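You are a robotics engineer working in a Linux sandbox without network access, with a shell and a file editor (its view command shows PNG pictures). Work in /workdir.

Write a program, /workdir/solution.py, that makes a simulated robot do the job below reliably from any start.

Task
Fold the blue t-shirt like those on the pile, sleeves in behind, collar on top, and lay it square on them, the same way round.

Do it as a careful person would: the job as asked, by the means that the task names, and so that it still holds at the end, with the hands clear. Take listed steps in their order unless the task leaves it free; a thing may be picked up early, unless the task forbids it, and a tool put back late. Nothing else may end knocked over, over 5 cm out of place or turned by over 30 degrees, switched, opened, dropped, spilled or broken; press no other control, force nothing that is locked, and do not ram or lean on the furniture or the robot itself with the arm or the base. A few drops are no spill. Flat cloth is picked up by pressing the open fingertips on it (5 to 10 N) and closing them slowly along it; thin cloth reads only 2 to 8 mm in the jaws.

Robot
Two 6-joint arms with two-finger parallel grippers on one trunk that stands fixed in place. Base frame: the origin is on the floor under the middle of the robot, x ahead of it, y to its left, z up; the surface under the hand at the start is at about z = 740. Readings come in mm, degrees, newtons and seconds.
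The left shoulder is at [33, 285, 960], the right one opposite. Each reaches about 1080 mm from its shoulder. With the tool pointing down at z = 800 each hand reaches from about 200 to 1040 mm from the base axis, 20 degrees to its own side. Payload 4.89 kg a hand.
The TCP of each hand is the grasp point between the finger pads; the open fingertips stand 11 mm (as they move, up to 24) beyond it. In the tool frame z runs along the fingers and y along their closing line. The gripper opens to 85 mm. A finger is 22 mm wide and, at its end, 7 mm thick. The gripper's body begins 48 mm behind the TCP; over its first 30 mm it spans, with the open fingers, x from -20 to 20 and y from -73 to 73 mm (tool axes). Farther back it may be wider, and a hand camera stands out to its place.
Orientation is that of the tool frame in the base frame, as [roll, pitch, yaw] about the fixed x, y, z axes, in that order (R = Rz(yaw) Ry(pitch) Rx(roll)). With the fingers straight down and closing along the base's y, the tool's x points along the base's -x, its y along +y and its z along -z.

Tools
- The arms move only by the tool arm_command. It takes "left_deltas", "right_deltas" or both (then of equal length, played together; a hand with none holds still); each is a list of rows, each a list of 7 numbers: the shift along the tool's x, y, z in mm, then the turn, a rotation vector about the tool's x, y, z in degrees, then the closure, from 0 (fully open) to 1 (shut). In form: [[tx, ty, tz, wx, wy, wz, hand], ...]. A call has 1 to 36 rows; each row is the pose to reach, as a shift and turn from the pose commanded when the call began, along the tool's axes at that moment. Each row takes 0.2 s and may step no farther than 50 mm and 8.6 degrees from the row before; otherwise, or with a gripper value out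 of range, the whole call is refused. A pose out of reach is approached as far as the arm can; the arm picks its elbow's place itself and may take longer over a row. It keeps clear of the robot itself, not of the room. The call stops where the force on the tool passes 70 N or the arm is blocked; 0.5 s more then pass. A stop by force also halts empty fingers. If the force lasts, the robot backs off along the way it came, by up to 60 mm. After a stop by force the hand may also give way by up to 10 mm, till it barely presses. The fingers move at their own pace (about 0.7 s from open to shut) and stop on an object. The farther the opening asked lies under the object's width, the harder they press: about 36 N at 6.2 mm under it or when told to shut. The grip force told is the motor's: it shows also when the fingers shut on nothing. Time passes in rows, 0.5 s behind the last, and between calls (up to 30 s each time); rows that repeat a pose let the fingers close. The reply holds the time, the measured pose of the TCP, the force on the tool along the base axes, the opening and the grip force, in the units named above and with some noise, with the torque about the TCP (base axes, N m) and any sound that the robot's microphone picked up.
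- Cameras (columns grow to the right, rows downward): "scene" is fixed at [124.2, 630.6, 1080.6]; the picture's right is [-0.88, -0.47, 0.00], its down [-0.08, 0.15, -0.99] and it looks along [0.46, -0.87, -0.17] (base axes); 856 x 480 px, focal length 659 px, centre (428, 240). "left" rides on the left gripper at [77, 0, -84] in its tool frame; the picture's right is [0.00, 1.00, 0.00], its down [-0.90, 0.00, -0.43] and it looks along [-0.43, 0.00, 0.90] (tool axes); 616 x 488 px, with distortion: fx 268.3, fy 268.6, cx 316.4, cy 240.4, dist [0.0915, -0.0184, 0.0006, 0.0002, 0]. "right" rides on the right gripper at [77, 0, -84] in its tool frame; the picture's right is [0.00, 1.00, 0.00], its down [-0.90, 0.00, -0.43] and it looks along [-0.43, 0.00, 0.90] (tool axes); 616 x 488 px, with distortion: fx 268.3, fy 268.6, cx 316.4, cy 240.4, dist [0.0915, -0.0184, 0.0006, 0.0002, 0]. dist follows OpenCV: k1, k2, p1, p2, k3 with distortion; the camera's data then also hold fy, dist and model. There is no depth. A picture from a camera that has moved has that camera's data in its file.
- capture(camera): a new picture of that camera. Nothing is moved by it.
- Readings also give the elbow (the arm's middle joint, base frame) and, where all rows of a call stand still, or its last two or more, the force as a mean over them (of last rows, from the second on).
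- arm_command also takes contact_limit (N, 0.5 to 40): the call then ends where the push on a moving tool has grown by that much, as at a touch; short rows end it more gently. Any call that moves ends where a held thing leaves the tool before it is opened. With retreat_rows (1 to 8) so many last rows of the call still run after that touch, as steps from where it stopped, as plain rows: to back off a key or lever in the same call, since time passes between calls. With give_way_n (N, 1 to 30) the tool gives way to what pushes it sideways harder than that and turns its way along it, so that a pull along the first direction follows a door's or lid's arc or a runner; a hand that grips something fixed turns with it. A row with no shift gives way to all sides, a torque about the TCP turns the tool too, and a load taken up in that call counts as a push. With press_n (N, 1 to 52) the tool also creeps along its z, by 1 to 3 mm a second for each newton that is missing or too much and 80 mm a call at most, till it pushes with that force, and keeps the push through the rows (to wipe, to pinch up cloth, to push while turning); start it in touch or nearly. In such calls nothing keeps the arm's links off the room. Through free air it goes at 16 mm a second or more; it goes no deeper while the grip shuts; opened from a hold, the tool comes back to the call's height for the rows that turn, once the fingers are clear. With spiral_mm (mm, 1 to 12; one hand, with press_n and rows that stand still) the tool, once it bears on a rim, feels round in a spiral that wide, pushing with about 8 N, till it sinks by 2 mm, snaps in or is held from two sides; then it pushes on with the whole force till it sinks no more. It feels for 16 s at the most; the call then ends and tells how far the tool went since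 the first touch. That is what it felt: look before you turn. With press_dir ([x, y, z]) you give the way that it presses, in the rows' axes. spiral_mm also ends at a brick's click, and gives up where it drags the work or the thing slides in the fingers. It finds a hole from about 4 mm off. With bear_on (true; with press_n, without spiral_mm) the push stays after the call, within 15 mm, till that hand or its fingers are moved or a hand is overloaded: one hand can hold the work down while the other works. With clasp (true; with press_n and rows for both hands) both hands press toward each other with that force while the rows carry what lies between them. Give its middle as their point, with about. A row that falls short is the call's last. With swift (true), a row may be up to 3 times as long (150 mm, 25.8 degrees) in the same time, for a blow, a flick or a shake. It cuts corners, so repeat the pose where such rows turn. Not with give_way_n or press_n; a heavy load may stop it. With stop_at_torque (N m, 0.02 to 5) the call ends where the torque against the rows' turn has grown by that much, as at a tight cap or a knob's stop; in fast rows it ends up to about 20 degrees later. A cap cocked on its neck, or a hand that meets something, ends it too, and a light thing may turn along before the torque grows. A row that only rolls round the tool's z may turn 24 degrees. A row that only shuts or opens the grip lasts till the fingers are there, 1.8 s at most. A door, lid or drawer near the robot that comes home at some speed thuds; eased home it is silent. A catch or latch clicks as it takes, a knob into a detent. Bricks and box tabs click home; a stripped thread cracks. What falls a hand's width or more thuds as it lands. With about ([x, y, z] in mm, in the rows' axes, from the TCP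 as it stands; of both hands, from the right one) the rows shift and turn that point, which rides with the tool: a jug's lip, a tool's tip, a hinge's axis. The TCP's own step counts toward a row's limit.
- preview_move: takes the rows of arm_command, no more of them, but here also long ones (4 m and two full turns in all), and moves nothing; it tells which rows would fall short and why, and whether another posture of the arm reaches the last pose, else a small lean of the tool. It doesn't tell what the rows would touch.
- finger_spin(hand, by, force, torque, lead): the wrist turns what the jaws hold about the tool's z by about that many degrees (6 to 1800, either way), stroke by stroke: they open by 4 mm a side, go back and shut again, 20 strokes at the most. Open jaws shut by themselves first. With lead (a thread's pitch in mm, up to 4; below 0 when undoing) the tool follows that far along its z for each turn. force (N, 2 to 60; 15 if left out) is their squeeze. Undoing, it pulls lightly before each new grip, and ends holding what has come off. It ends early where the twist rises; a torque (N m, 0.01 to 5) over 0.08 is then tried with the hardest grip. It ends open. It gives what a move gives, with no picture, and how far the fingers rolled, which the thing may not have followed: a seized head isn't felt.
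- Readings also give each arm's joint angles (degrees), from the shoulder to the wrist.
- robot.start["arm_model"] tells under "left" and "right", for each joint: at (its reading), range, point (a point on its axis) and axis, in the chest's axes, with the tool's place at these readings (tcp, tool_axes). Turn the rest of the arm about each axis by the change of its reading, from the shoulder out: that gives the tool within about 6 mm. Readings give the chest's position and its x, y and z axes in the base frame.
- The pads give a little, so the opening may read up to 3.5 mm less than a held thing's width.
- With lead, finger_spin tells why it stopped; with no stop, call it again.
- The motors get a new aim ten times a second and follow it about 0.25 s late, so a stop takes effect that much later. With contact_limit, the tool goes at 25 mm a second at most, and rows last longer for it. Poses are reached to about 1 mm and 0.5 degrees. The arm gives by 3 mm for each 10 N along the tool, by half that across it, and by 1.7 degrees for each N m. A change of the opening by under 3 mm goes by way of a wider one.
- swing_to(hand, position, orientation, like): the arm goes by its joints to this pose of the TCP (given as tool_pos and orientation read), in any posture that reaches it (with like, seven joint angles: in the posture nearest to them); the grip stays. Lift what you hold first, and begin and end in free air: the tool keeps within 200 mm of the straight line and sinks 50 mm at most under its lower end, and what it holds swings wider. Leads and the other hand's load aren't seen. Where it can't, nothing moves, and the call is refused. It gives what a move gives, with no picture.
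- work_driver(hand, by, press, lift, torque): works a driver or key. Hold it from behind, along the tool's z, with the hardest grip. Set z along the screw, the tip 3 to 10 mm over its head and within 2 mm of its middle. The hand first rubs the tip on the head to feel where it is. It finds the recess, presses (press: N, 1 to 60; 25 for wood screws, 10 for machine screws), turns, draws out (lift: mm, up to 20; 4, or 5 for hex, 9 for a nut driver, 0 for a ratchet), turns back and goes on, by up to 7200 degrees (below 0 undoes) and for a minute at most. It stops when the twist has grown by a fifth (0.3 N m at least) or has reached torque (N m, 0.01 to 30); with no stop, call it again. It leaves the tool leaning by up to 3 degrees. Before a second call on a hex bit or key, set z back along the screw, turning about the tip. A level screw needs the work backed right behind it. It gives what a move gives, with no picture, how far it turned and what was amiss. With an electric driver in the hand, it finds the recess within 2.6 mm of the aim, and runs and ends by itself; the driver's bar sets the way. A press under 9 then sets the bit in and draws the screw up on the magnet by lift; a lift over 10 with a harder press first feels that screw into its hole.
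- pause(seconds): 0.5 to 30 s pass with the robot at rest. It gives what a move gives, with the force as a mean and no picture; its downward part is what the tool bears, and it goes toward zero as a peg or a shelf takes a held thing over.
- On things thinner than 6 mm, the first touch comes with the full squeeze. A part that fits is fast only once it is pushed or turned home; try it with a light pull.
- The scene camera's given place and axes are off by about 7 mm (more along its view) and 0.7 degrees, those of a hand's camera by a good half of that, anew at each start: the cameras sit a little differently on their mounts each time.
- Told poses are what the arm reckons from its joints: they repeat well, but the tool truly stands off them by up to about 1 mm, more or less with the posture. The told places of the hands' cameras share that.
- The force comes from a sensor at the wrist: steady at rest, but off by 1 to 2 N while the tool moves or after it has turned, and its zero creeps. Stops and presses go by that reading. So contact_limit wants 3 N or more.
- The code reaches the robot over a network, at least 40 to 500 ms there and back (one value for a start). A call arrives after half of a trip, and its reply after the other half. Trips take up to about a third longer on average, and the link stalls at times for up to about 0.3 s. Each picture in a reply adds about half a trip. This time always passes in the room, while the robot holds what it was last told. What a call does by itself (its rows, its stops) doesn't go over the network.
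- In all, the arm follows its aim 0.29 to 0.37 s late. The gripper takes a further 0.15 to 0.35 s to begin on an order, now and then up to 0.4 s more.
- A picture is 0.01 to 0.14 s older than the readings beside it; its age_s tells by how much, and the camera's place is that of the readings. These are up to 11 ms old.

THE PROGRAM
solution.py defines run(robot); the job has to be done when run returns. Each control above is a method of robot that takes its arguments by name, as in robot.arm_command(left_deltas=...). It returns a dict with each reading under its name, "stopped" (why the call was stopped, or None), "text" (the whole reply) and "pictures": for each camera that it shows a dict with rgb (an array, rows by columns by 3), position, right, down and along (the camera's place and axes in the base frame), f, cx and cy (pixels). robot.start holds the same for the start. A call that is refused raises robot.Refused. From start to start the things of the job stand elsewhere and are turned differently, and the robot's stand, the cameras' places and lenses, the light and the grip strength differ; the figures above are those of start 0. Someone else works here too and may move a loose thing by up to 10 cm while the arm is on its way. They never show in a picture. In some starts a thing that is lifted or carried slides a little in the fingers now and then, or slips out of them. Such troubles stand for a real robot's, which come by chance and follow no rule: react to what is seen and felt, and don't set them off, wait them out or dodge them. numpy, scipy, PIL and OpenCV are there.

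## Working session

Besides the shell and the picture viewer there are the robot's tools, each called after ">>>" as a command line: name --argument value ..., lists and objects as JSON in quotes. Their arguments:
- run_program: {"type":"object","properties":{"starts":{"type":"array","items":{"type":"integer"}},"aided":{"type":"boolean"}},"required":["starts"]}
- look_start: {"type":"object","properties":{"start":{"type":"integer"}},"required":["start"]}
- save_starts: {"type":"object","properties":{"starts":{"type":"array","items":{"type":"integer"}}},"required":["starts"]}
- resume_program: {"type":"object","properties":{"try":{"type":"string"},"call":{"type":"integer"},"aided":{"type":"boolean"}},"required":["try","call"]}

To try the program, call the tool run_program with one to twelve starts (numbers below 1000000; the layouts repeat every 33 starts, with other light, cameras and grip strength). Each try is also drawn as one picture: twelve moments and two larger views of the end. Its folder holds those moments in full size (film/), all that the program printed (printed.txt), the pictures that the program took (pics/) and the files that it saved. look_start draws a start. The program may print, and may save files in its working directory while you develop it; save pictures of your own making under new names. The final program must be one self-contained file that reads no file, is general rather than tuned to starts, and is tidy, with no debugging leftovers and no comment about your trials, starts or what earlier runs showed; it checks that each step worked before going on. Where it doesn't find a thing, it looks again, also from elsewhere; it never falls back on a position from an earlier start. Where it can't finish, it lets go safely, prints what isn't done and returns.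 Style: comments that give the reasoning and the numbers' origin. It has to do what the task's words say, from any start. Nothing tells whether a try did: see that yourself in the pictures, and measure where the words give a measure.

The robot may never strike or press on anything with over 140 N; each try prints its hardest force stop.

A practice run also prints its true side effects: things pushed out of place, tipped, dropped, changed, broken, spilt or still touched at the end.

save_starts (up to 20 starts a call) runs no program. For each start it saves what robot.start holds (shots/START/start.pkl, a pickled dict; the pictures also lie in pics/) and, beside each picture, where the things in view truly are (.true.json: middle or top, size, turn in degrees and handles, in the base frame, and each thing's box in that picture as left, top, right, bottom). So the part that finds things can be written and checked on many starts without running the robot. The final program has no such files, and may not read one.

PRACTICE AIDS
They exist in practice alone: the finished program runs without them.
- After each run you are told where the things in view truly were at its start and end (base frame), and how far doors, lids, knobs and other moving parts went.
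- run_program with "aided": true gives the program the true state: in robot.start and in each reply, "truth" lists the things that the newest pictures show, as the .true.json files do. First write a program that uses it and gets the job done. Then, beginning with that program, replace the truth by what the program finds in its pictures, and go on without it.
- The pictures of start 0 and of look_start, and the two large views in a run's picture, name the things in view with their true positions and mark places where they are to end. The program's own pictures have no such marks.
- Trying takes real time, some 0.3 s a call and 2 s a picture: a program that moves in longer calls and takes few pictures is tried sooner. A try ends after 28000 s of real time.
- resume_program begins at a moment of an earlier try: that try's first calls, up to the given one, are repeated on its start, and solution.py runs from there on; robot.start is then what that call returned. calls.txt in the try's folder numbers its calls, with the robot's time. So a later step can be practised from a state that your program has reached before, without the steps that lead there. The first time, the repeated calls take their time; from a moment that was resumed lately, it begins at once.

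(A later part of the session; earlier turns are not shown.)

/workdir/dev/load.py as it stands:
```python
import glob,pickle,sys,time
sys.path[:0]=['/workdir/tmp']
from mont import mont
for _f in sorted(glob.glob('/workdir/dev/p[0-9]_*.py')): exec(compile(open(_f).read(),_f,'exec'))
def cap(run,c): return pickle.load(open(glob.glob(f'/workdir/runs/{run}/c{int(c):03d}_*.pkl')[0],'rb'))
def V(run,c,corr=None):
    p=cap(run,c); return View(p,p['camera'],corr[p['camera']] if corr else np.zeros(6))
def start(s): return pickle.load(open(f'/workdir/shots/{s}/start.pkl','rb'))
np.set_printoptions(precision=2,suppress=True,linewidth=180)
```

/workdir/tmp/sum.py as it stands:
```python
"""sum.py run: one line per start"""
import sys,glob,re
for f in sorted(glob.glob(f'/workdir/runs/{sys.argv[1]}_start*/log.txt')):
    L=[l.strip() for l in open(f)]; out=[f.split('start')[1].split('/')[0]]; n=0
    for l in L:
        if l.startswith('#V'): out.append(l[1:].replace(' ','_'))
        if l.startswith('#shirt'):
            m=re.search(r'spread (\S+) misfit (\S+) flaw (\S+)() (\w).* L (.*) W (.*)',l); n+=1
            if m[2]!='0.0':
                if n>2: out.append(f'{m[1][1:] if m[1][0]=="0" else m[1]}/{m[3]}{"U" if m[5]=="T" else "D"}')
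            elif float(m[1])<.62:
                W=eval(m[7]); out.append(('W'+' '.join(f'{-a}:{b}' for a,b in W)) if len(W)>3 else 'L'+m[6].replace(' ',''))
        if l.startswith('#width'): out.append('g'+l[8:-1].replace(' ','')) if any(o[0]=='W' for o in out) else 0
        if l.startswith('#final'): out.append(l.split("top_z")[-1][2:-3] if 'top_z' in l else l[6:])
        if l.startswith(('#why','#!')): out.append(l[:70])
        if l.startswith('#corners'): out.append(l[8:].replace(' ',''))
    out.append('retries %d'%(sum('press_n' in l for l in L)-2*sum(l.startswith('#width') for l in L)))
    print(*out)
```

```bash
cd /workdir/tmp; cat foldtab.py; ls /workdir
```

```text
"""foldtab.py runs: each side fold"""
exec(open('/workdir/dev/load.py').read())
import re
rows=[]
for pat in sys.argv[1:]:
  for d in sorted(glob.glob(f'/workdir/runs/{pat}*')):
    L=open(d+'/log.txt').read().split('\n'); cur=None; sh=None
    for i,l in enumerate(L):
        if l.startswith('#hold'): cur=dict(ways=l.split()[4],pts=eval(l[l.index('[('):])) if 'fold_side' in l else None
        if cur is not None and l.startswith('#width'): cur['g']=eval(l[7:])
        if l.startswith('#shirt'):
            s=pickle.load(open(d+'/s%03d.pk'%int(l.split()[1]),'rb')); new=Shirt(s['outline'],False,Axes(s['origin'],s['collar']))
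            if cur and 'g' in cur:
                D,E=[np.array(p[1],float) for p in cur['pts']]; a,e=sh.axes.local(D[:,:2]),sh.axes.local(E[:,:2]); o=np.argsort(a[:,1]); side=np.sign(a[0,0]); c=abs(sh.corners(side))
                f=[side*new.edge((0,v),(side,0))[0] for v in(60,110,190,280,370)]; mv=sh.axes.local(new.axes.world((0,110)))[0]*side
                lean=E[o[0],4:]@sh.axes.u*side; ang=wrap(E[o[0],3]-D[o[0],3])*side
                rows.append((f[1],'%s %s%d cuff %3d %3d way %3s g %.1f end %3d lean %3d %3d yaw %3d mv %2d | %s'%(d[-3:],'B' if side>0 else 'A',1+(sh.spread<.85),*c[0],cur['ways'].split(',')[0][1:],cur['g'][o[0]],side*e[o[0],0],D[o[0],4:]@sh.axes.v,lean,ang,mv,' '.join('%d'%x for x in f))))
            sh=new; cur=None
for r in sorted(rows): print(r[1])
dev
pics
runs
shots
solution.py
start0
tmp
```

```bash
cd /workdir/tmp; python3 foldtab.py '036*' '037*' '038*'; python3 sum.py 038 | head -60
```

```text
592 B2 cuff 250 107 way -36 g 2.4 end -29 lean  23   0 yaw -33 mv -2 | 71 76 83 89 90
559 B2 cuff 248 100 way -24 g 2.4 end -27 lean  18   0 yaw -32 mv -4 | 78 82 84 84 79
512 A1 cuff 243 112 way   0 g 2.0 end -22 lean   0   0 yaw -30 mv  0 | 82 83 84 87 83
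572 A1 cuff 244 116 way   0 g 2.9 end -21 lean   0   0 yaw -32 mv  0 | 82 83 85 91 91
573 B1 cuff 225 111 way   0 g 3.3 end  -1 lean   0   0 yaw -25 mv  1 | 84 83 82 82 82
502 A1 cuff 243 102 way   0 g 3.2 end -20 lean   0  -6 yaw -31 mv  5 | 87 85 79 78 65
499 A1 cuff 241 104 way   0 g 2.8 end -16 lean   0   0 yaw -29 mv  1 | 84 86 85 84 83
571 A1 cuff 242 103 way   0 g 3.6 end -19 lean   0   0 yaw -31 mv  3 | 84 86 83 80 74
503 A1 cuff 247 102 way   0 g 2.4 end -22 lean   0   0 yaw -32 mv  0 | 85 86 86 83 77
563 B2 cuff 236 106 way  12 g 3.2 end -13 lean -19   0 yaw -29 mv -2 | 89 86 72 83 84
519 A1 cuff 247 110 way  12 g 2.1 end -24 lean  15   0 yaw -31 mv  0 | 86 86 87 88 88
535 B2 cuff 249 110 way   0 g 3.1 end -23 lean   0   0 yaw -34 mv  2 | 90 86 86 81 71
535 A1 cuff 236 110 way   0 g 3.1 end -10 lean   0   0 yaw -28 mv  1 | 86 86 88 91 82
571 B2 cuff 246 111 way -12 g 2.4 end -23 lean  19   0 yaw -31 mv  0 | 86 88 77 68 60
531 A1 cuff 244 103 way   0 g 2.9 end -23 lean   0   0 yaw -32 mv  0 | 85 88 88 86 77
559 A1 cuff 249 109 way   0 g 2.7 end -28 lean   0   0 yaw -32 mv  0 | 87 88 85 83 76
529 A1 cuff 242 114 way   0 g 3.1 end -18 lean   0   0 yaw -30 mv  1 | 87 88 88 85 77
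541 A1 cuff 238 103 way   0 g 3.2 end -15 lean   0   0 yaw -28 mv  0 | 89 88 85 82 71
580 B1 cuff 231 128 way   0 g 4.5 end  -8 lean   0   0 yaw -28 mv  1 | 85 89 92 92 89
568 A1 cuff 243 110 way   0 g 2.9 end -19 lean   0   0 yaw -30 mv  1 | 88 89 83 76 74
542 A1 cuff 248 111 way   0 g 2.5 end -24 lean   0   0 yaw -33 mv  1 | 86 89 88 82 71
580 A2 cuff 244 115 way   0 g 2.0 end -20 lean   0   0 yaw -32 mv  0 | 89 89 87 88 81
592 A1 cuff 250 103 way   0 g 3.3 end -29 lean   0   0 yaw -32 mv  0 | 89 89 89 87 76
508 A1 cuff 247 109 way   0 g 2.4 end -22 lean   0   0 yaw -32 mv  0 | 89 90 91 94 81
563 A1 cuff 251 119 way   0 g 2.8 end -27 lean   0  -6 yaw -35 mv  1 | 89 90 85 80 76
500 A1 cuff 246 117 way   0 g 2.4 end -22 lean  -4   0 yaw -32 mv  1 | 88 90 86 89 79
528 B2 cuff 233 120 way   0 g 3.6 end -12 lean   0   0 yaw -28 mv -5 | 87 90 92 84 76
582 A1 cuff 245 110 way   0 g 2.7 end -22 lean   0   0 yaw -32 mv  1 | 92 90 88 83 72
541 B2 cuff 230 113 way   0 g 3.2 end  -7 lean   0   0 yaw -27 mv -3 | 89 90 94 95 90
537 A1 cuff 247 100 way   0 g 2.7 end -23 lean   0   0 yaw -30 mv  2 | 88 91 88 80 72
550 A1 cuff 242 109 way   0 g 2.4 end -17 lean  -7   0 yaw -33 mv  0 | 94 91 83 74 55
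531 B2 cuff 248 104 way   0 g 2.9 end -26 lean   3   0 yaw -34 mv -3 | 90 91 89 89 86
568 B2 cuff 255 112 way   0 g 2.3 end -31 lean   0   0 yaw -34 mv -1 | 91 91 91 90 86
528 A1 cuff 245 113 way   0 g 2.4 end -23 lean   0   0 yaw -31 mv  0 | 88 91 90 88 81
509 A1 cuff 244 117 way   0 g 3.1 end -21 lean   0   0 yaw -31 mv  0 | 91 91 92 92 89
501 A1 cuff 249 113 way   0 g 2.4 end -25 lean   0   0 yaw -33 mv  0 | 91 92 94 90 75
579 A1 cuff 250 108 way   0 g 2.3 end -26 lean   0   0 yaw -35 mv  1 | 92 92 88 81 70
583 A1 cuff 235 111 way   0 g 3.6 end -11 lean   0   0 yaw -27 mv  1 | 84 92 88 86 72
537 B2 cuff 244 102 way   0 g 2.3 end -20 lean   0   0 yaw -31 mv  0 | 90 92 89 80 83
520 A1 cuff 245 111 way   0 g 2.5 end -19 lean   0   0 yaw -31 mv  0 | 90 93 93 89 77
508 B2 cuff 241  93 way   0 g 2.4 end -16 lean   0   0 yaw -29 mv  0 | 96 93 82 66 64
525 B2 cuff 248 104 way   0 g 2.3 end -22 lean   0   0 yaw -34 mv -2 | 95 93 93 87 76
577 B1 cuff 241 100 way   0 g 2.4 end -15 lean   0   0 yaw -29 mv  0 | 94 94 95 95 93
582 B2 cuff 246 111 way   0 g 2.7 end -23 lean   0   0 yaw -33 mv  0 | 97 95 87 87 85
579 B2 cuff 238  98 way   0 g 2.7 end -15 lean   0   0 yaw -30 mv  0 | 93 95 94 91 77
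529 B2 cuff 247 109 way  12 g 2.4 end -24 lean  -7   0 yaw -33 mv -1 | 95 95 93 94 89
525 A1 cuff 244 106 way   0 g 2.3 end -19 lean   0   0 yaw -32 mv  0 | 95 95 95 90 79
502 B2 cuff 245 108 way   0 g 2.9 end -21 lean  -8   3 yaw -31 mv  0 | 92 95 97 95 89
577 A2 cuff 249 108 way   0 g 2.4 end -24 lean   0   0 yaw -33 mv -3 | 99 96 94 84 65
520 B2 cuff 250 117 way   0 g 2.5 end -25 lean   0   0 yaw -34 mv -3 | 94 96 95 94 88
572 B2 cuff 242 106 way -12 g 2.9 end -20 lean   7   0 yaw -31 mv -3 | 93 96 96 91 84
583 B2 cuff 236 109 way   0 g 2.9 end -11 lean   7   5 yaw -30 mv -1 | 93 96 96 94 92
542 B2 cuff 244 112 way   0 g 2.5 end -19 lean   0   0 yaw -32 mv -2 | 90 96 96 90 78
501 B2 cuff 235  99 way   0 g 2.8 end -11 lean   0   0 yaw -28 mv  0 | 95 96 94 90 75
512 B2 cuff 251 109 way   0 g 2.4 end -30 lean   0   0 yaw -33 mv -3 | 97 96 94 82 75
519 B2 cuff 242  96 way   0 g 2.9 end -19 lean   0   0 yaw -27 mv  0 | 93 97 97 97 92
500 B2 cuff 239 101 way   0 g 2.8 end -14 lean   0   0 yaw -29 mv  0 | 97 97 94 92 86
499 B2 cuff 247 104 way   0 g 2.8 end -22 lean   0   0 yaw -32 mv  0 | 95 97 96 95 90
573 A2 cuff 246 108 way   0 g 3.3 end -22 lean   0   0 yaw -32 mv -1 | 96 98 96 91 77
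509 B2 cuff 237 107 way   0 g 2.3 end -13 lean   0   0 yaw -28 mv  0 | 97 99 101 102 104
503 B2 cuff 241 106 way   0 g 3.2 end -16 lean   0   0 yaw -31 mv  0 | 98 100 98 91 84
563 .993/16D W95:89 93:85 86:73 79:84 79:84 g0.0,0.0 W96:88 92:86 86:78 80:85 80:84 g2.0,3.2 L[221,216,213] g7.6,7.2 #! faults []  845 [[38,-47],[-46,-58],[23,-59],[-40,-33]][-6,-113] retries 0
568 .971/21D .974/33D 1.008/11D W90:91 89:91 86:91 80:90 75:86 g0.0,0.0 W87:94 87:90 85:87 83:86 72:87 g2.9,4.7 L[217,218,217] g8.1,7.5 #! faults []  838 [[34,-59],[-40,-71],[58,-25],[-23,-16]][3,-103] retries 0
571 .985/12D 1.002/12D .990/17D W91:86 89:87 84:77 83:68 78:61 #! a side did not fold in straight .451/222D g2.8,2.4 .400/173D g2.0,2.4 .758/91D g2.4,4.3 .570/178D #why 9 down pinch [('left', 'reach', 1)] gap 255 [[1040, 2, 747, -33,  #! the cloth is out of reach retries 0
572 .960/23D .980/16D .962/41D .987/13D W83:94 85:96 85:96 91:92 91:84 g0.0,0.0 W87:99 87:100 85:98 92:93 94:85 g2.6,2.6 L[223,221,217] g8.3,7.0 #! faults []  841 [[71,-61],[-32,-55],[45,-34],[-49,-31]][4,-114] retries -4
573 .992/15D W97:84 98:84 97:83 91:82 77:82 g0.0,0.0 W100:82 98:83 95:85 91:86 77:84 g2.9,3.5 L[222,219,216] g7.9,7.3 #! faults []  841 [[30,-60],[-30,-51],[15,-28],[-44,-10]][10,-103] retries 0
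576 .953/23D .952/25D .954/24D .941/38U .880/65D .879/77D .920/51D #! the shirt will not lie flat within reach retries 0
577 1.012/15D W99:95 96:96 95:96 85:95 65:93 g0.0,0.0 W100:93 95:95 94:99 84:100 71:93 g2.9,7.9 L[230,232,223] g7.9,6.8 #! faults []  840 [[37,-58],[-62,-48],[28,-39],[-41,-8]][8,-112] retries 0
579 .994/16D W93:94 93:95 89:95 82:91 70:78 g0.0,0.0 W94:93 92:94 89:95 86:95 72:82 g2.3,3.4 L[221,221,220] g7.6,8.7 #! faults []  838 [[72,-58],[-36,-65],[32,-29],[-34,-30]][-5,-105] retries 0
580 .948/24D 1.008/11D W90:86 88:90 88:93 89:92 81:90 g0.0,0.0 W93:83 89:89 85:94 86:95 83:91 g2.8,2.8 L[215,216,214] g8.0,8.0 #! faults []  844 [[50,-72],[-34,-58],[13,-10],[-42,-37]][0,-112] retries 0
582 .890/37D .995/13D W92:97 91:95 88:87 83:87 70:86 g0.0,0.0 W94:96 91:95 87:90 83:89 75:88 g3.5,4.3 L[208,212,211] g7.6,7.6 #! faults []  836 [[23,-76],[-68,-82],[7,-63],[-30,-50]][-14,-107] retries 0
583 .912/34D .945/22D .980/19D .980/27D .987/17D W93:94 94:96 88:97 84:94 80:92 g0.0,0.0 W88:99 92:97 92:92 89:90 77:92 g3.1,3.1 L[221,228,226] g7.3,8.1 #! faults []  841 [[79,-62],[-73,-78],[20,-28],[-26,-16]][-3,-116] retries 1
592 .878/42D .973/14D 1.029/12D W91:71 88:78 90:83 87:89 79:91 #! a side did not fold in straight .500/222D g2.0,2.9 .449/198D g3.5,52.4 #! a hand holds no cloth retries 0
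```

```bash
cd /workdir/runs; for s in 571 592; do echo == $s; grep '^#' 038*start$s/log.txt | grep -v '#wr\|#taut\|#lay' | cut -c1-260 | head -24; done
```

```text
== 571
#pile [574, 134] 29.2 [183, 221] 58
#spot [764, -279] 250.0 cpu 67.7
#shirt 23 [634, -80] 199.8 spread 0.226 misfit 38.6 flaw 302 False L [77, 176, 202] W [[-46, 154], [-38, 160], [23, 154]]
#hold open_out 15.4 ways l0,r0 [('down', [[679, -23, 740, 61, 0, 0], [905, -142, 740, 70, 0, 0]]), ('laid', [[1029, 39, 755, -1, 36, -13], [1029, -228, 752, 8, 24, 3]])]
#width [2.8, 2.8]
#shirt 40 [1069, 18] 28.7 spread 0.849 misfit 15.1 flaw 56 False L [427, 425, 422] W [[-114, 118], [-223, 174], [-157, 167], [-151, 152], [-145, 150]]
#hold lay_by_side 53.3 ways r36,l6 [('down', [[651, -70, 747, 80, -7, -39], [832, 97, 743, 65, 7, 14]]), ('laid', [[1031, 68, 755, -56, 30, -23], [1013, -255, 752, -71, 23, 8]])]
#width [3.6, 2.4]
#shirt 58 [764, -266] 245.4 spread 0.985 misfit 3.7 flaw 12 False L [429, 429, 430] W [[-171, 175], [-242, 246], [-202, 167], [-160, 158], [-157, 156]]
#hold spread 4.7 ways r0,l0 [('down', [[796, 176, 740, 20, 0, 0], [599, -58, 740, 65, 0, 0]]), ('laid', [[801, 181, 748, 19, 0, 0], [588, -63, 748, 64, 0, 0]])]
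#width [2.4, 2.8]
#shirt 75 [748, -256] 244.3 spread 1.002 misfit 3.9 flaw 12 False L [435, 435, 433] W [[-191, 176], [-244, 248], [-163, 164], [-158, 156], [-154, 156]]
#hold lay_by_side 55.8 ways r0,l0 [('down', [[799, 188, 740, 19, 0, 0], [580, -53, 740, 64, 0, 0]]), ('laid', [[784, 163, 748, 24, 0, 0], [591, -97, 748, 69, 0, 0]])]
#width [2.4, 2.8]
#shirt 92 [770, -269] 250.9 spread 0.990 misfit 3.8 flaw 17 False L [434, 432, 431] W [[-191, 171], [-243, 245], [-173, 197], [-159, 156], [-155, 158]]
#hold fold_side 0.8 ways r0,l0 [('down', [[771, 156, 740, -109, 0, 0], [581, -90, 740, 71, 0, 0]]), ('laid', [[857, 129, 752, -78, 0, 0], [825, -169, 752, 102, 0, 0]])]
#width [2.8, 3.6]
#shirt 110 [768, -268] 251.2 spread 0.718 misfit 0.0 flaw 92 False L [434, 430, 429] W [[-84, 175], [-86, 247], [-84, 196], [-81, 155], [-74, 159]]
#hold attempt 0.5 ways r-76,l82 [('down', [[851, 116, 747, 8, 0, 0], [734, -182, 747, -14, 0, 0]]), ('laid', [[816, 159, 744, 8, 0, 0], [697, -138, 744, -14, 0, 0]])]
#width [0.0, 0.0]
#shirt 121 [730, -227] 249.8 spread 0.733 misfit 0.0 flaw 91 False L [434, 429, 429] W [[-92, 176], [-89, 244], [-84, 159], [-83, 160], [-78, 164]]
#hold fold_side 31.8 ways r-12,l36 [('down', [[1012, 111, 747, 106, 11, -38], [994, -206, 744, 58, 11, 17]]), ('laid', [[915, 136, 754, 75, 12, -3], [750, -106, 752, 27, 0, 0]])]
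#width [2.0, 2.4]
#shirt 133 [730, -227] 250.1 spread 0.447 misfit 0.0 flaw 98 False L [435, 432, 425] W [[-91, 86], [-89, 87], [-84, 77], [-83, 68], [-78, 61]]
== 592
#pile [850, 276] -6.3 [183, 222] 58
#spot [884, -337] 280.0 cpu 33.8
#shirt 18 [642, 55] 175.3 spread 0.231 misfit 39.2 flaw 293 False L [146, 182, 199] W [[-17, 141], [-54, 160], [16, 159]]
#hold open_out 10.8 ways l0,r0 [('down', [[721, 110, 740, 23, 0, 0], [842, -112, 740, 34, 0, 0]]), ('laid', [[1017, 49, 754, -5, 36, -3], [1017, -216, 752, 6, 24, 2]])]
#width [3.5, 5.9]
#shirt 32 [1060, 25] 28.1 spread 0.829 misfit 16.5 flaw 59 False L [426, 425, 426] W [[-100, 97], [-219, 168], [-159, 155], [-151, 147], [-147, 154]]
#hold lay_by_side 50.4 ways r0,l0 [('down', [[630, -39, 748, 73, -13, -42], [856, 109, 743, 28, 11, 6]]), ('laid', [[942, 97, 750, -22, 11, -5], [1087, -192, 755, -67, 38, 3]])]
#width [2.0, 3.3]
#shirt 46 [926, -349] 283.0 spread 0.878 misfit 13.7 flaw 42 False L [413, 421, 423] W [[-79, 163], [-204, 227], [-159, 166], [-161, 160], [-159, 156]]
#hold spread 3.1 ways r0,l0 [('down', [[692, 18, 740, 58, 0, 0], [663, -250, 740, -77, 0, 0]]), ('laid', [[684, 34, 748, 59, 0, 0], [657, -289, 748, -76, 0, 0]])]
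#width [2.9, 2.9]
#shirt 60 [889, -351] 280.7 spread 0.973 misfit 4.4 flaw 14 False L [431, 428, 426] W [[-174, 170], [-232, 248], [-162, 207], [-157, 157], [-155, 157]]
#hold lay_by_side 62.2 ways r-72,l0 [('down', [[952, 86, 743, -34, 10, -7], [1093, -208, 747, -151, 35, 19]]), ('laid', [[942, 97, 751, -37, 17, 2], [1087, -192, 755, -154, 38, 5]])]
#width [2.9, 2.9]
#shirt 76 [899, -340] 282.5 spread 1.029 misfit 5.5 flaw 12 False L [437, 437, 436] W [[-193, 183], [-246, 247], [-165, 163], [-161, 160], [-161, 162]]
#hold fold_side 1.0 ways r0,l0 [('down', [[665, 28, 740, -77, 0, 0], [637, -289, 740, 103, 0, 0]]), ('laid', [[767, 45, 752, -45, 0, 0], [904, -224, 752, 135, 0, 0]])]
#width [3.3, 3.3]
#shirt 94 [900, -341] 283.0 spread 0.752 misfit 0.0 flaw 91 False L [435, 435, 436] W [[-90, 180], [-88, 243], [-90, 162], [-87, 159], [-77, 161]]
#hold attempt 0.6 ways r-71,l88 [('down', [[768, 29, 747, 2, 0, 0], [826, -286, 747, -19, 0, 0]]), ('laid', [[673, 9, 744, 2, 0, 0], [728, -307, 744, -20, 0, 0]])]
#width [0.0, 0.0]
#shirt 105 [802, -362] 282.0 spread 0.764 misfit 0.0 flaw 90 False L [435, 434, 435] W [[-92, 185], [-89, 247], [-89, 163], [-87, 161], [-80, 160]]
#hold fold_side 16.9 ways r-36,l0 [('down', [[857, 75, 740, -78, 0, 0], [1017, -215, 745, -114, 11, 26]]), ('laid', [[763, 44, 752, -111, 0, 0], [749, -254, 752, -147, 0, 0]])]
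#width [3.5, 2.4]
#shirt 117 [799, -362] 281.3 spread 0.492 misfit 0.0 flaw 103 False L [435, 435, 437] W [[-91, 71], [-88, 78], [-90, 83], [-87, 89], [-79, 91]]
```

```bash
cd /workdir/runs; for s in 576; do echo == $s; grep '^#' 038*start$s/log.txt | cut -c1-250 | head -44; done; ls /workdir/tmp/*.py | xargs -n1 basename | tr '\n' ' '
```

```text
== 576
#pile [750, 432] -12.5 [183, 220] 58
#spot [814, -155] 260.0 cpu 22.0
#wr 27.9
#shirt 23 [616, 215] 178.1 spread 0.225 misfit 38.8 flaw 301 False L [77, 176, 202] W [[-43, 154], [-38, 156], [23, 155]]
#hold open_out 16.0 ways l0,r0 [('down', [[682, 252, 740, 35, 0, 0], [846, 60, 742, 58, 4, 7]]), ('laid', [[923, -132, 754, -94, 22, -26], [659, -132, 748, -72, 0, 0]])]
#width [2.9, 2.9]
#taut 211 272 False
#wr 30.5
#shirt 38 [907, -169] 299.8 spread 0.828 misfit 17.5 flaw 44 False L [428, 426, 422] W [[-86, 137], [-195, 190], [-199, 165], [-145, 151], [-132, 145]]
#hold lay_by_side 50.9 ways r-60,l0 [('down', [[803, 245, 740, -15, 0, 0], [1006, 5, 747, -120, 20, 35]]), ('laid', [[1017, 234, 751, -51, 17, -2], [1054, -88, 754, -156, 33, 15]])]
#width [3.6, 2.9]
#taut 275 343 False
#lay B
#wr 16.7
#shirt 56 [829, -155] 257.8 spread 0.953 misfit 5.7 flaw 23 False L [431, 432, 434] W [[-175, 164], [-230, 231], [-157, 159], [-154, 155], [-155, 147]]
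#hold spread 3.7 ways r0,l12 [('down', [[771, 282, 741, 45, 3, 3], [629, 3, 740, 78, 0, 0]]), ('laid', [[760, 289, 750, 44, 9, 8], [607, 4, 748, 77, 0, 0]])]
#width [2.9, 3.1]
#taut 302 343 False
#wr 14.2
#shirt 73 [804, -147] 259.3 spread 0.952 misfit 5.6 flaw 25 False L [432, 427, 428] W [[-173, 166], [-231, 237], [-198, 163], [-153, 157], [-155, 146]]
#hold spread 51.2 ways r-36,l12 [('down', [[1006, 241, 743, -44, 12, -11], [1050, -72, 747, -137, 29, 27]]), ('laid', [[1036, 238, 753, -47, 25, -9], [1069, -84, 756, -140, 43, 5]])]
#width [2.9, 2.9]
#taut 284 338 True
#wr 17.4
#shirt 92 [842, -148] 257.2 spread 0.954 misfit 6.7 flaw 24 False L [427, 432, 438] W [[-179, 169], [-235, 234], [-162, 164], [-156, 148], [-154, 142]]
#hold lay_by_side 21.9 ways r0,l24 [('down', [[790, 289, 743, 56, 7, 10], [641, 10, 740, -103, 0, 0]]), ('laid', [[1017, 234, 752, 91, 24, 1], [1054, -88, 754, -68, 33, 14]])]
#width [2.3, 3.1]
#taut 280 344 False
#lay A
#wr 38.8
#shirt 109 [847, -162] 262.6 spread 0.941 misfit 7.4 flaw 38 True L [423, 429, 432] W [[-179, 156], [-247, 211], [-198, 158], [-157, 153], [-142, 158]]
#hold lay_by_side 18.4 ways r0,l0 [('down', [[781, 258, 740, 38, 0, 0], [623, -11, 740, 83, 0, 0]]), ('laid', [[1017, 235, 752, 75, 23, -6], [1054, -87, 755, 120, 37, 7]])]
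#width [3.1, 2.3]
#taut 279 344 False
#lay B
#wr 25.6
#shirt 123 [816, -135] 255.2 spread 0.880 misfit 13.7 flaw 65 False L [404, 415, 428] W [[-135, 177], [-211, 247], [-205, 153], [-151, 144], [-141, 128]]
#hold spread 2.9 ways r0,l0 [('down', [[746, 249, 740, 30, 0, 0], [636, 60, 740, 75, 0, 0]]), ('laid', [[745, 294, 751, 33, 4, 17], [597, 6, 748, 78, 0, 0]])]
#width [2.9, 3.1]
#taut 204 343 False
#wr 23.8
#shirt 140 [794, -139] 262.6 spread 0.879 misfit 11.8 flaw 77 False L [433, 424, 415] W [[-169, 165], [-234, 245], [-203, 191], [-139, 138], [-120, 103]]
#hold spread 37.8 ways r-36,l0 [('down', [[924, 245, 740, -52, 0, 0], [1042, -56, 747, -133, 27, 29]]), ('laid', [[1028, 228, 753, -72, 26, -4], [1049, -95, 754, -153, 32, 16]])]
#width [3.6, 2.3]
al.py all.py caps.py chk.py dry.py dry2.py fin.py fin2.py fl.py flt.py foldtab.py hang.py hard.py hemtab.py holdpic.py jb.py lays.py laytab.py maps.py mkmap.py mkset.py mont.py pat.py pin.py pr.py pr2.py refault.py seq.py seq2.py show.py skew.py sp2.py spots.py stk.py sum.py t.py t1.py t10.py t2.py tab.py tops.py tr.py why.py 
```

```bash
cd /workdir/tmp; head -3 hemtab.py | cut -c1-200; python3 hemtab.py '036*' '037*' '038*' | sed -n '1,14p;48,62p'; sed -n 1,40p seq.py
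```

```text
"""hemtab.py runs: each hem fold"""
exec(open('/workdir/dev/load.py').read())
import re
582 r0,l0 n2 g 3.5 4.3 down -55 428  65 432 end  49  45 lean -36   1 | fold 211 top 4 moved   0   0 neck   5   6 hem   0  14  39  22
531 r0,l0 n2 g 4.9 2.9 down -49 426  65 428 end  52  51 lean -12   0 | fold 215 top 3 moved  -1   1 neck  13   5 hem -14  15  31  17
580 r0,l0 n2 g 2.8 2.8 down -61 430  65 435 end  54  48 lean   0   0 | fold 216 top -1 moved   1   0 neck  -4   6 hem -23  26  20  28
563 r24,l0 n2 g 2.0 3.2 down -63 430  56 428 end  56  57 lean -11 -15 | fold 216 top 3 moved   0   0 neck  -3   7 hem -15  48  28  15
559 l0,r0 n2 g 3.2 4.9 down  57 431 -57 430 end  46  47 lean -36  11 | fold 216 top 6 moved   0   0 neck  -2   9 hem -13  22  15  18
512 r0,l0 n2 g 2.9 7.9 down -64 428  49 431 end  50  47 lean -12   0 | fold 217 top 4 moved   0   0 neck  11   7 hem -13  30  17  20
519 r0,l0 n2 g 3.2 3.2 down -70 421  71 429 end  59  52 lean -26   0 | fold 217 top -1 moved   0  -2 neck   0  -1 hem -43  24  24  21
568 r-36,l0 n2 g 2.9 4.7 down -47 427  80 424 end  55  55 lean  11 -10 | fold 217 top 1 moved   0   0 neck  10   7 hem  -7  43  29  30
500 r0,l0 n2 g 2.8 2.8 down -62 419  68 426 end  65  59 lean -24   1 | fold 218 top -2 moved   0   1 neck   3  -2 hem -16  37  29  30
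573 r0,l0 n2 g 2.9 3.5 down -56 430  57 428 end  52  54 lean   0   0 | fold 219 top 0 moved   0   0 neck -12   6 hem -10  38   6  26
529 r0,l0 n2 g 6.5 7.5 down -57 424  70 432 end  58  51 lean -23   1 | fold 219 top 0 moved   1   1 neck   1   4 hem -16  21  46  41
503 r0,l0 n2 g 3.6 4.1 down -55 432  62 434 end  52  51 lean -24   0 | fold 219 top 1 moved  -1   0 neck   3  10 hem -14  29  25  42
501 r0,l0 n2 g 3.6 2.8 down -65 421  47 427 end  60  53 lean -25   1 | fold 220 top 1 moved   0   1 neck   0   3 hem -30  31  21  32
528 r0,l0 n2 g 3.6 3.3 down -58 430  58 430 end  54  55 lean -11   0 | fold 220 top 3 moved   0   1 neck   7   4 hem -13  27  29  34
"""seq.py out px cols picks run_startN...: the looks of runs in the shirt's own axes (picks: python slice/indices or f for the final view)"""
exec(open('/workdir/dev/load.py').read())
import json,os
px,cols=int(sys.argv[2]),int(sys.argv[3]); picks=sys.argv[4].split(',')
class Q:
    def __init__(s,A,c,half): t=np.linspace(-half,half,px); s.c,s.half=np.array(c),half; s.xy=A.world(np.stack(np.meshgrid(-t+c[0],t+c[1]),-1))
    def px(s,uv): return np.rint(((np.array(uv)-s.c)*[-1,1]/s.half+1)/2*(px-1)).astype('i4')
ims=[];L=[]
for r in sys.argv[5:]:
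    d=f'/workdir/runs/{r}/'; corr=pickle.load(open(d+'corr.pk','rb')); S=sorted(glob.glob(d+'s[0-9]*.pk')); n=int(r.split('start')[1]); tag=''.join(l[2:].strip() for l in open(d+'log.txt') if l.startswith('#V'))
    for k in picks:
        try:
            if k=='s':
                im=pickle.load(open(sorted(glob.glob(d+'c*scene.pkl'))[-1],'rb')); v=View(im,'scene'); t=max([t for f in glob.glob(f'/workdir/shots/{n%33}/pics/*.true.json') for t in json.load(open(f))['things'] if t['name'].startswith('folded')],key=lambda t:t['centre'][2]); u,w=v.pixels(np.array(t['centre'],float)); h=int(170*659/np.linalg.norm(v.position-t['centre'])); im=cv2.resize(cv2.getRectSubPix(v.rgb,(2*h,2*h),(float(u),float(w))),(px,px))
            elif k[0]=='f':
                t=max([t for f in glob.glob(f'/workdir/shots/{n%33}/pics/*.true.json') for t in json.load(open(f))['things'] if t['name'].startswith('folded')],key=lambda t:t['centre'][2])
                c=int(sorted(glob.glob(d+'c*t.pkl'))[-4+int(k[1:] or 0)].split('/')[-1][1:4]); q=Q(Axes(t['centre'][:2],t['yaw']+90),(0,0),170); im=V(r,c,corr).from_above(q,80)[0].copy()
                for g,col in((0,(255,0,0)),(15,(255,255,0))): cv2.polylines(im,[q.px(np.array([(1,1),(1,-1),(-1,-1),(-1,1)])*[94.5+g,114.5+g])],True,col,1)
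            else:
                f=S[int(k)]; s=pickle.load(open(f,'rb')); c=int(f.split('/')[-1][1:4]); A=Axes(s['origin'],s['collar']); l=A.local(s['outline']); q=Q(A,(l.min(0)+l.max(0))/2,max(np.ptp(l,axis=0).max()/2+20,170)); im=V(r,c-1,corr).from_above(q,6)[0].copy()
                for u in(-92,0,92):
                    for v in range(0,420,15): cv2.circle(im,tuple(q.px((u,v))),0,(255,0,0))
                for v in(0,222,405):
                    for u in range(-150,150,15): cv2.circle(im,tuple(q.px((u,v))),0,(255,0,0))
            g=np.percentile(im[...,2],90); im=(np.clip(im/g,0,1.05)**2*228).astype('u1')
        except IndexError: im=np.zeros((px,px,3),'u1')
        ims.append(im[...,::-1].copy()); L.append(f'{n} {tag}' if k==picks[0] else '')
cv2.imwrite(sys.argv[1],mont(ims,cols,1,L))
```

```bash
cd /workdir/tmp; rm -f a.png; ls ../runs/038_start571/s*.pk ../runs/038_start592/s*.pk | xargs -n1 basename | tr '\n' ' '; python3 seq.py a1.png 400 3 5,6,7 038_start571; python3 seq.py a2.png 400 3 5,6,7 038_start592; python3 -c "
import cv2,numpy as np
cv2.imwrite('a.png',np.vstack([cv2.imread('a1.png'),cv2.imread('a2.png')]))"
```

```text
s023.pk s040.pk s058.pk s075.pk s092.pk s110.pk s121.pk s133.pk s139.pk s156.pk s174.pk s188.pk s018.pk s032.pk s046.pk s060.pk s076.pk s094.pk s105.pk s117.pk s123.pk s137.pk 
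```

View /workdir/tmp/a.png

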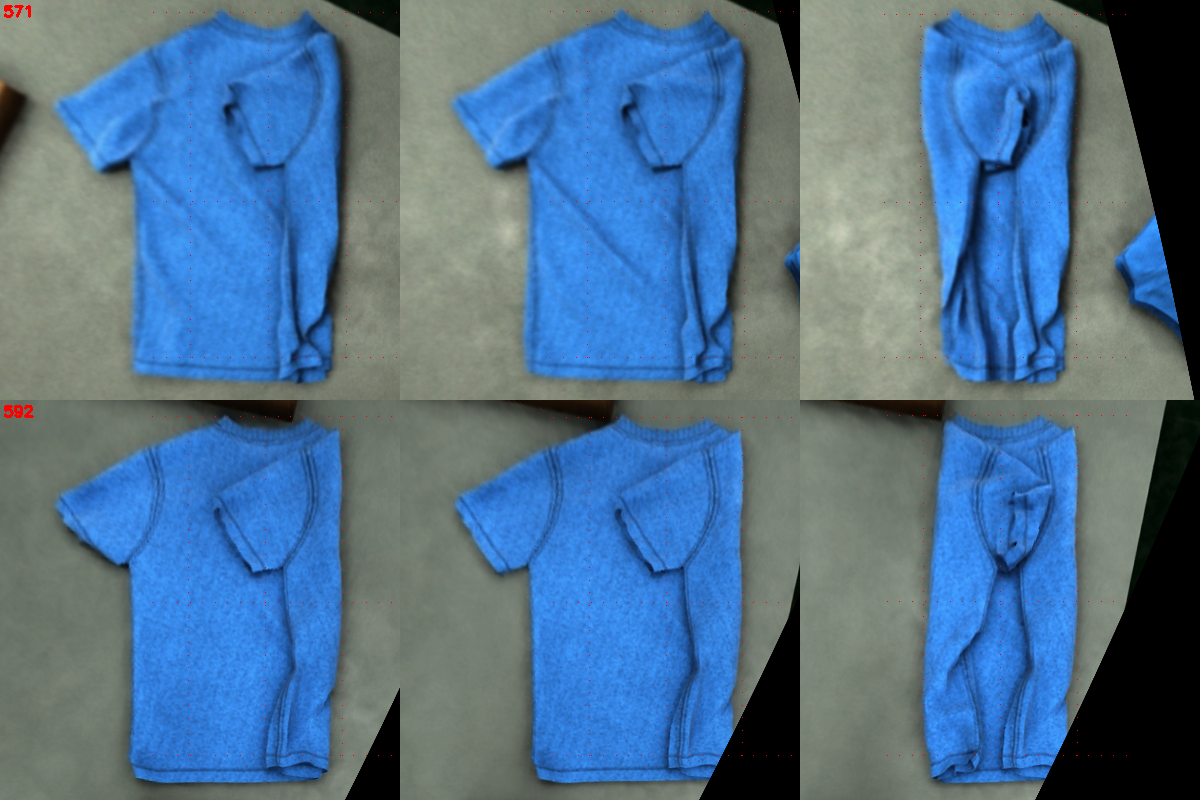

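```bash
cd /workdir/tmp; rm -f a.png; python3 seq.py a.png 300 4 f,s 038_start563 038_start579 038_start572 038_start580 038_start568 038_start583; cd ../dev; cat p[0-9]_*.py > /tmp/cur.py; diff /tmp/cur.py ../solution.py | grep -v '^> *$' | head -70 | cut -c1-170; grep -n -B6 -A1 '#width \[3.5, 52' ../runs/038_start592/log.txt | cut -c1-300
```

```text
1540a1541,1629
> import time as _time, pickle as _pickle
> _T0=_time.time()
> def LOG(*a):
>     with open("log.txt","a") as f: print(*a,file=f)
> class Spy:
>     """dev wrapper: logs calls, saves pictures"""
>     def __init__(s,robot):
>         s._r=robot; s.Refused=robot.Refused; s.n=0; s.truth={}
>         s.start=dict(robot.start)
>         if "left_tool_pos" not in s.start: s.start.update(robot.pause(seconds=0.5))
>         if "arm_model" not in s.start: s.start["arm_model"]=ARM_MODEL
>         s._t(s.start)
>     def _t(s,r):
>         seen={}
>         for t in r.get("truth") or []:
>             if t["name"].startswith("folded") and t["centre"][2]<785: continue
>             s.truth[t["name"]]=t
>             if t["name"]=="blue t-shirt": seen=t
>         return seen
>     def __getattr__(s,name):
>         f=getattr(s._r,name)
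>         def g(**k):
>             r=f(**k); s.n+=1; t=s._t(r)
>             if name=="capture":
>                 p=dict(r["pictures"][k["camera"]]); p["truth"]=r.get("truth"); p["camera"]=k["camera"]; p["read"]=getattr(s,"_last",None) if "_last" in s.__dict__ else 
>                 _pickle.dump(p,open("c%03d_%s.pkl"%(s.n,k["camera"]),"wb"))
>                 LOG(s.n,"capture",k["camera"],{a:t[a] for a in("own_corners","neck","lies_open","top_z")} if t else "")
>             elif "left_tool_pos" in r:
>                 s._last={a:b for a,b in r.items() if a not in("pictures","truth")}
>                 rows=len(k.get("left_deltas") or k.get("right_deltas") or [])
>                 extra=[l for l in r["text"].split("\n") if not l.startswith(("left_","right_","time_s","chest","left joints","right joints"))]
>                 I=lambda v:" ".join("%.0f"%x for x in v)
>                 LOG(s.n,name[:5],rows,{a:b for a,b in k.items() if "deltas" not in a} or "","t=%.1f w=%.0f"%(r["time_s"],_time.time()-_T0),*["|%s p %s f %s g %s"%(h[0].
>             return r
>         return g
> ARM_MODEL={'left': {'at': [11.23, 2.79, 0.0, 99.53, 102.36, 89.93, 11.4], 'range': [[-170.0, 170.0], [-95.0, 112.0], [0.0, 0.0], [2.0, 164.0], [-66.0, 273.0], [-170.0, 
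> import inspect as _insp
> R1=lambda v:np.round(np.asarray(v,float)).astype(int).tolist()
> def dump(name,**k): _pickle.dump(k,open(name+".pk","wb"))
> def why(b,route):
>     for i,(st,p) in enumerate(route):
>         B=[];out=[]
>         for h in HANDS:
>             a=b.arms[h]; sp,spin,bend,balls=a.posture(p[h][:3],leaned(p[h][3],p[h][None,4:])); B.append(balls)
>             rough=a.side*(p[h][3]-bearing(p[h][:3]-a.base))-12; spin=rough+wrap(spin-rough); up=balls[:,2:-5]
>             room=(up[...,2]-Arm.RADII[2:-5]-b.ground(up[...,:2]))[0]; post=(np.hypot(balls[...,0]-a.base[0],balls[...,1])-Arm.RADII-50).min()
>             out+=[(h,k,round(float(v))) for k,v in dict(reach=6-sp[0],spin=abs(spin[0])-168,bend=100*(.3-bend[0]),post=-post,**{"room%d"%(room.argmin()+2):3-room.min()}
>         g=gaps_between(*B)[0,0]
>         if out or g<8: LOG("#why",i,st.name,st.kind,out,"gap %.0f"%g,[R1(p[h]) for h in HANDS])
> class Dev(Job):
>     def survey(s):
>         Job.survey(s); p=s.pile; LOG("#pile",R1(p.axes.origin),round(p.axes.collar,1),R1(p.size),p.height); dump("corr",**s.corrections)
>     def choose_spot(s,*a):
>         t=_time.process_time(); r=Job.choose_spot(s,*a); LOG("#spot",R1(s.spot.origin),s.spot.collar,"cpu %.1f"%(_time.process_time()-t)); return r
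>     def take(s,hold):
>         LOG("#hold",_insp.stack()[2].function,round(hold.cost,1),"ways",",".join("%s%.0f"%(h[0],wrap(bearing(-x)-p.outward)) for h,x,p in hold.pinches),[(st.name,[R1(p[
>         if hold.cost>=1000: why(s.body,hold.route)
>         if __import__("os").environ.get("ROUTE")==_insp.stack()[1].function: [print(st.name,st.kind,[R1(p[h]) for h in HANDS]) for st,p in hold.route]
>         dump("h%03d"%s.robot.n,pts=[(st.name,[p[h].copy() for h in HANDS]) for st,p in hold.route if st.name in("down","laid")],shifts={h:x for h,x,_ in hold.pinches})
>         Job.take(s,hold); LOG("#width",[s.body.now[h+"_gripper_width"] for h in HANDS])
>     def tauten(s,most):
>         d=lambda:round(np.linalg.norm(s.body.tip("left")-s.body.tip("right"))); a=d(); w=Job.tauten(s,most); LOG("#taut",a,d(),bool(s.body.now["stopped"])); return w
>     def carry(s,hold,until):
>         names=[f.function for f in _insp.stack()]
>         Job.carry(s,hold,until)
>         if "stack" in names: LOG("#"+until,s.robot.n); until=="above" and s.robot.capture(camera="scene")
>     def note(s,sh):
>         dump("s%03d"%s.robot.n,outline=sh.outline,origin=sh.axes.origin,collar=sh.axes.collar)
>         LOG("#shirt",s.robot.n,R1(sh.axes.origin),round(sh.axes.collar,1),"spread %.3f misfit %.1f flaw %.0f"%(sh.spread,getattr(sh,"misfit",0),sh.flaw()),sh.face_up,"L
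182-138 arm_c 14  t=360.4 w=1558 |L p 1040 84 849 f -3.1 -1.1 0.0 g 44.0 |R p 882 -327 854 f -0.6 0.9 -0.4 g 43.6
183-139 pause 0 {'seconds': 0.5} t=361.5 w=1560 |L p 1040 84 849 f -2.7 -0.6 -0.2 g 44.0 |R p 882 -327 854 f -0.4 0.8 -0.8 g 43.6
184-140 arm_c 5  t=363.3 w=1565 |L p 1040 86 769 f -4.3 -1.1 4.4 g 44.4 |R p 877 -324 778 f -0.7 -4.3 13.2 g 50.4
185-141 arm_c 1  t=365.1 w=1580 |L p 1039 86 768 f -3.0 -0.6 6.1 g 44.0 |R p 879 -322 767 f 1.8 0.8 17.9 g 52.8
186-142 arm_c 6 {'press_n': 6.8, 'press_dir': [0.6467897795104597, 0.006655452252575002, 0.7626392896226398]} t=367.0 w=1603 |L p 1036 64 770 f -3.0 0.5 7.4 g 3.5 |R p 879 -323 767 f 2.1 1.0 18.0 g 52.8
187-143 arm_c 6 {'press_n': 6.2, 'press_dir': [0.33545156975025503, -0.0328773309671169, 0.9414835768405991]} t=369.0 w=1623 |L p 1036 64 770 f -3.5 0.8 8.1 g 3.5 |R p 891 -307 768 f -3.4 -2.9 5.9 g 52.4
188:#width [3.5, 52.4]
189-144 arm_c 19  t=373.7 w=1659 |L p 650 219 1160 f -1.8 -0.1 -1.0 g 3.5 |R p 517 -162 1161 f -0.8 0.5 -0.7 g 0.0
```

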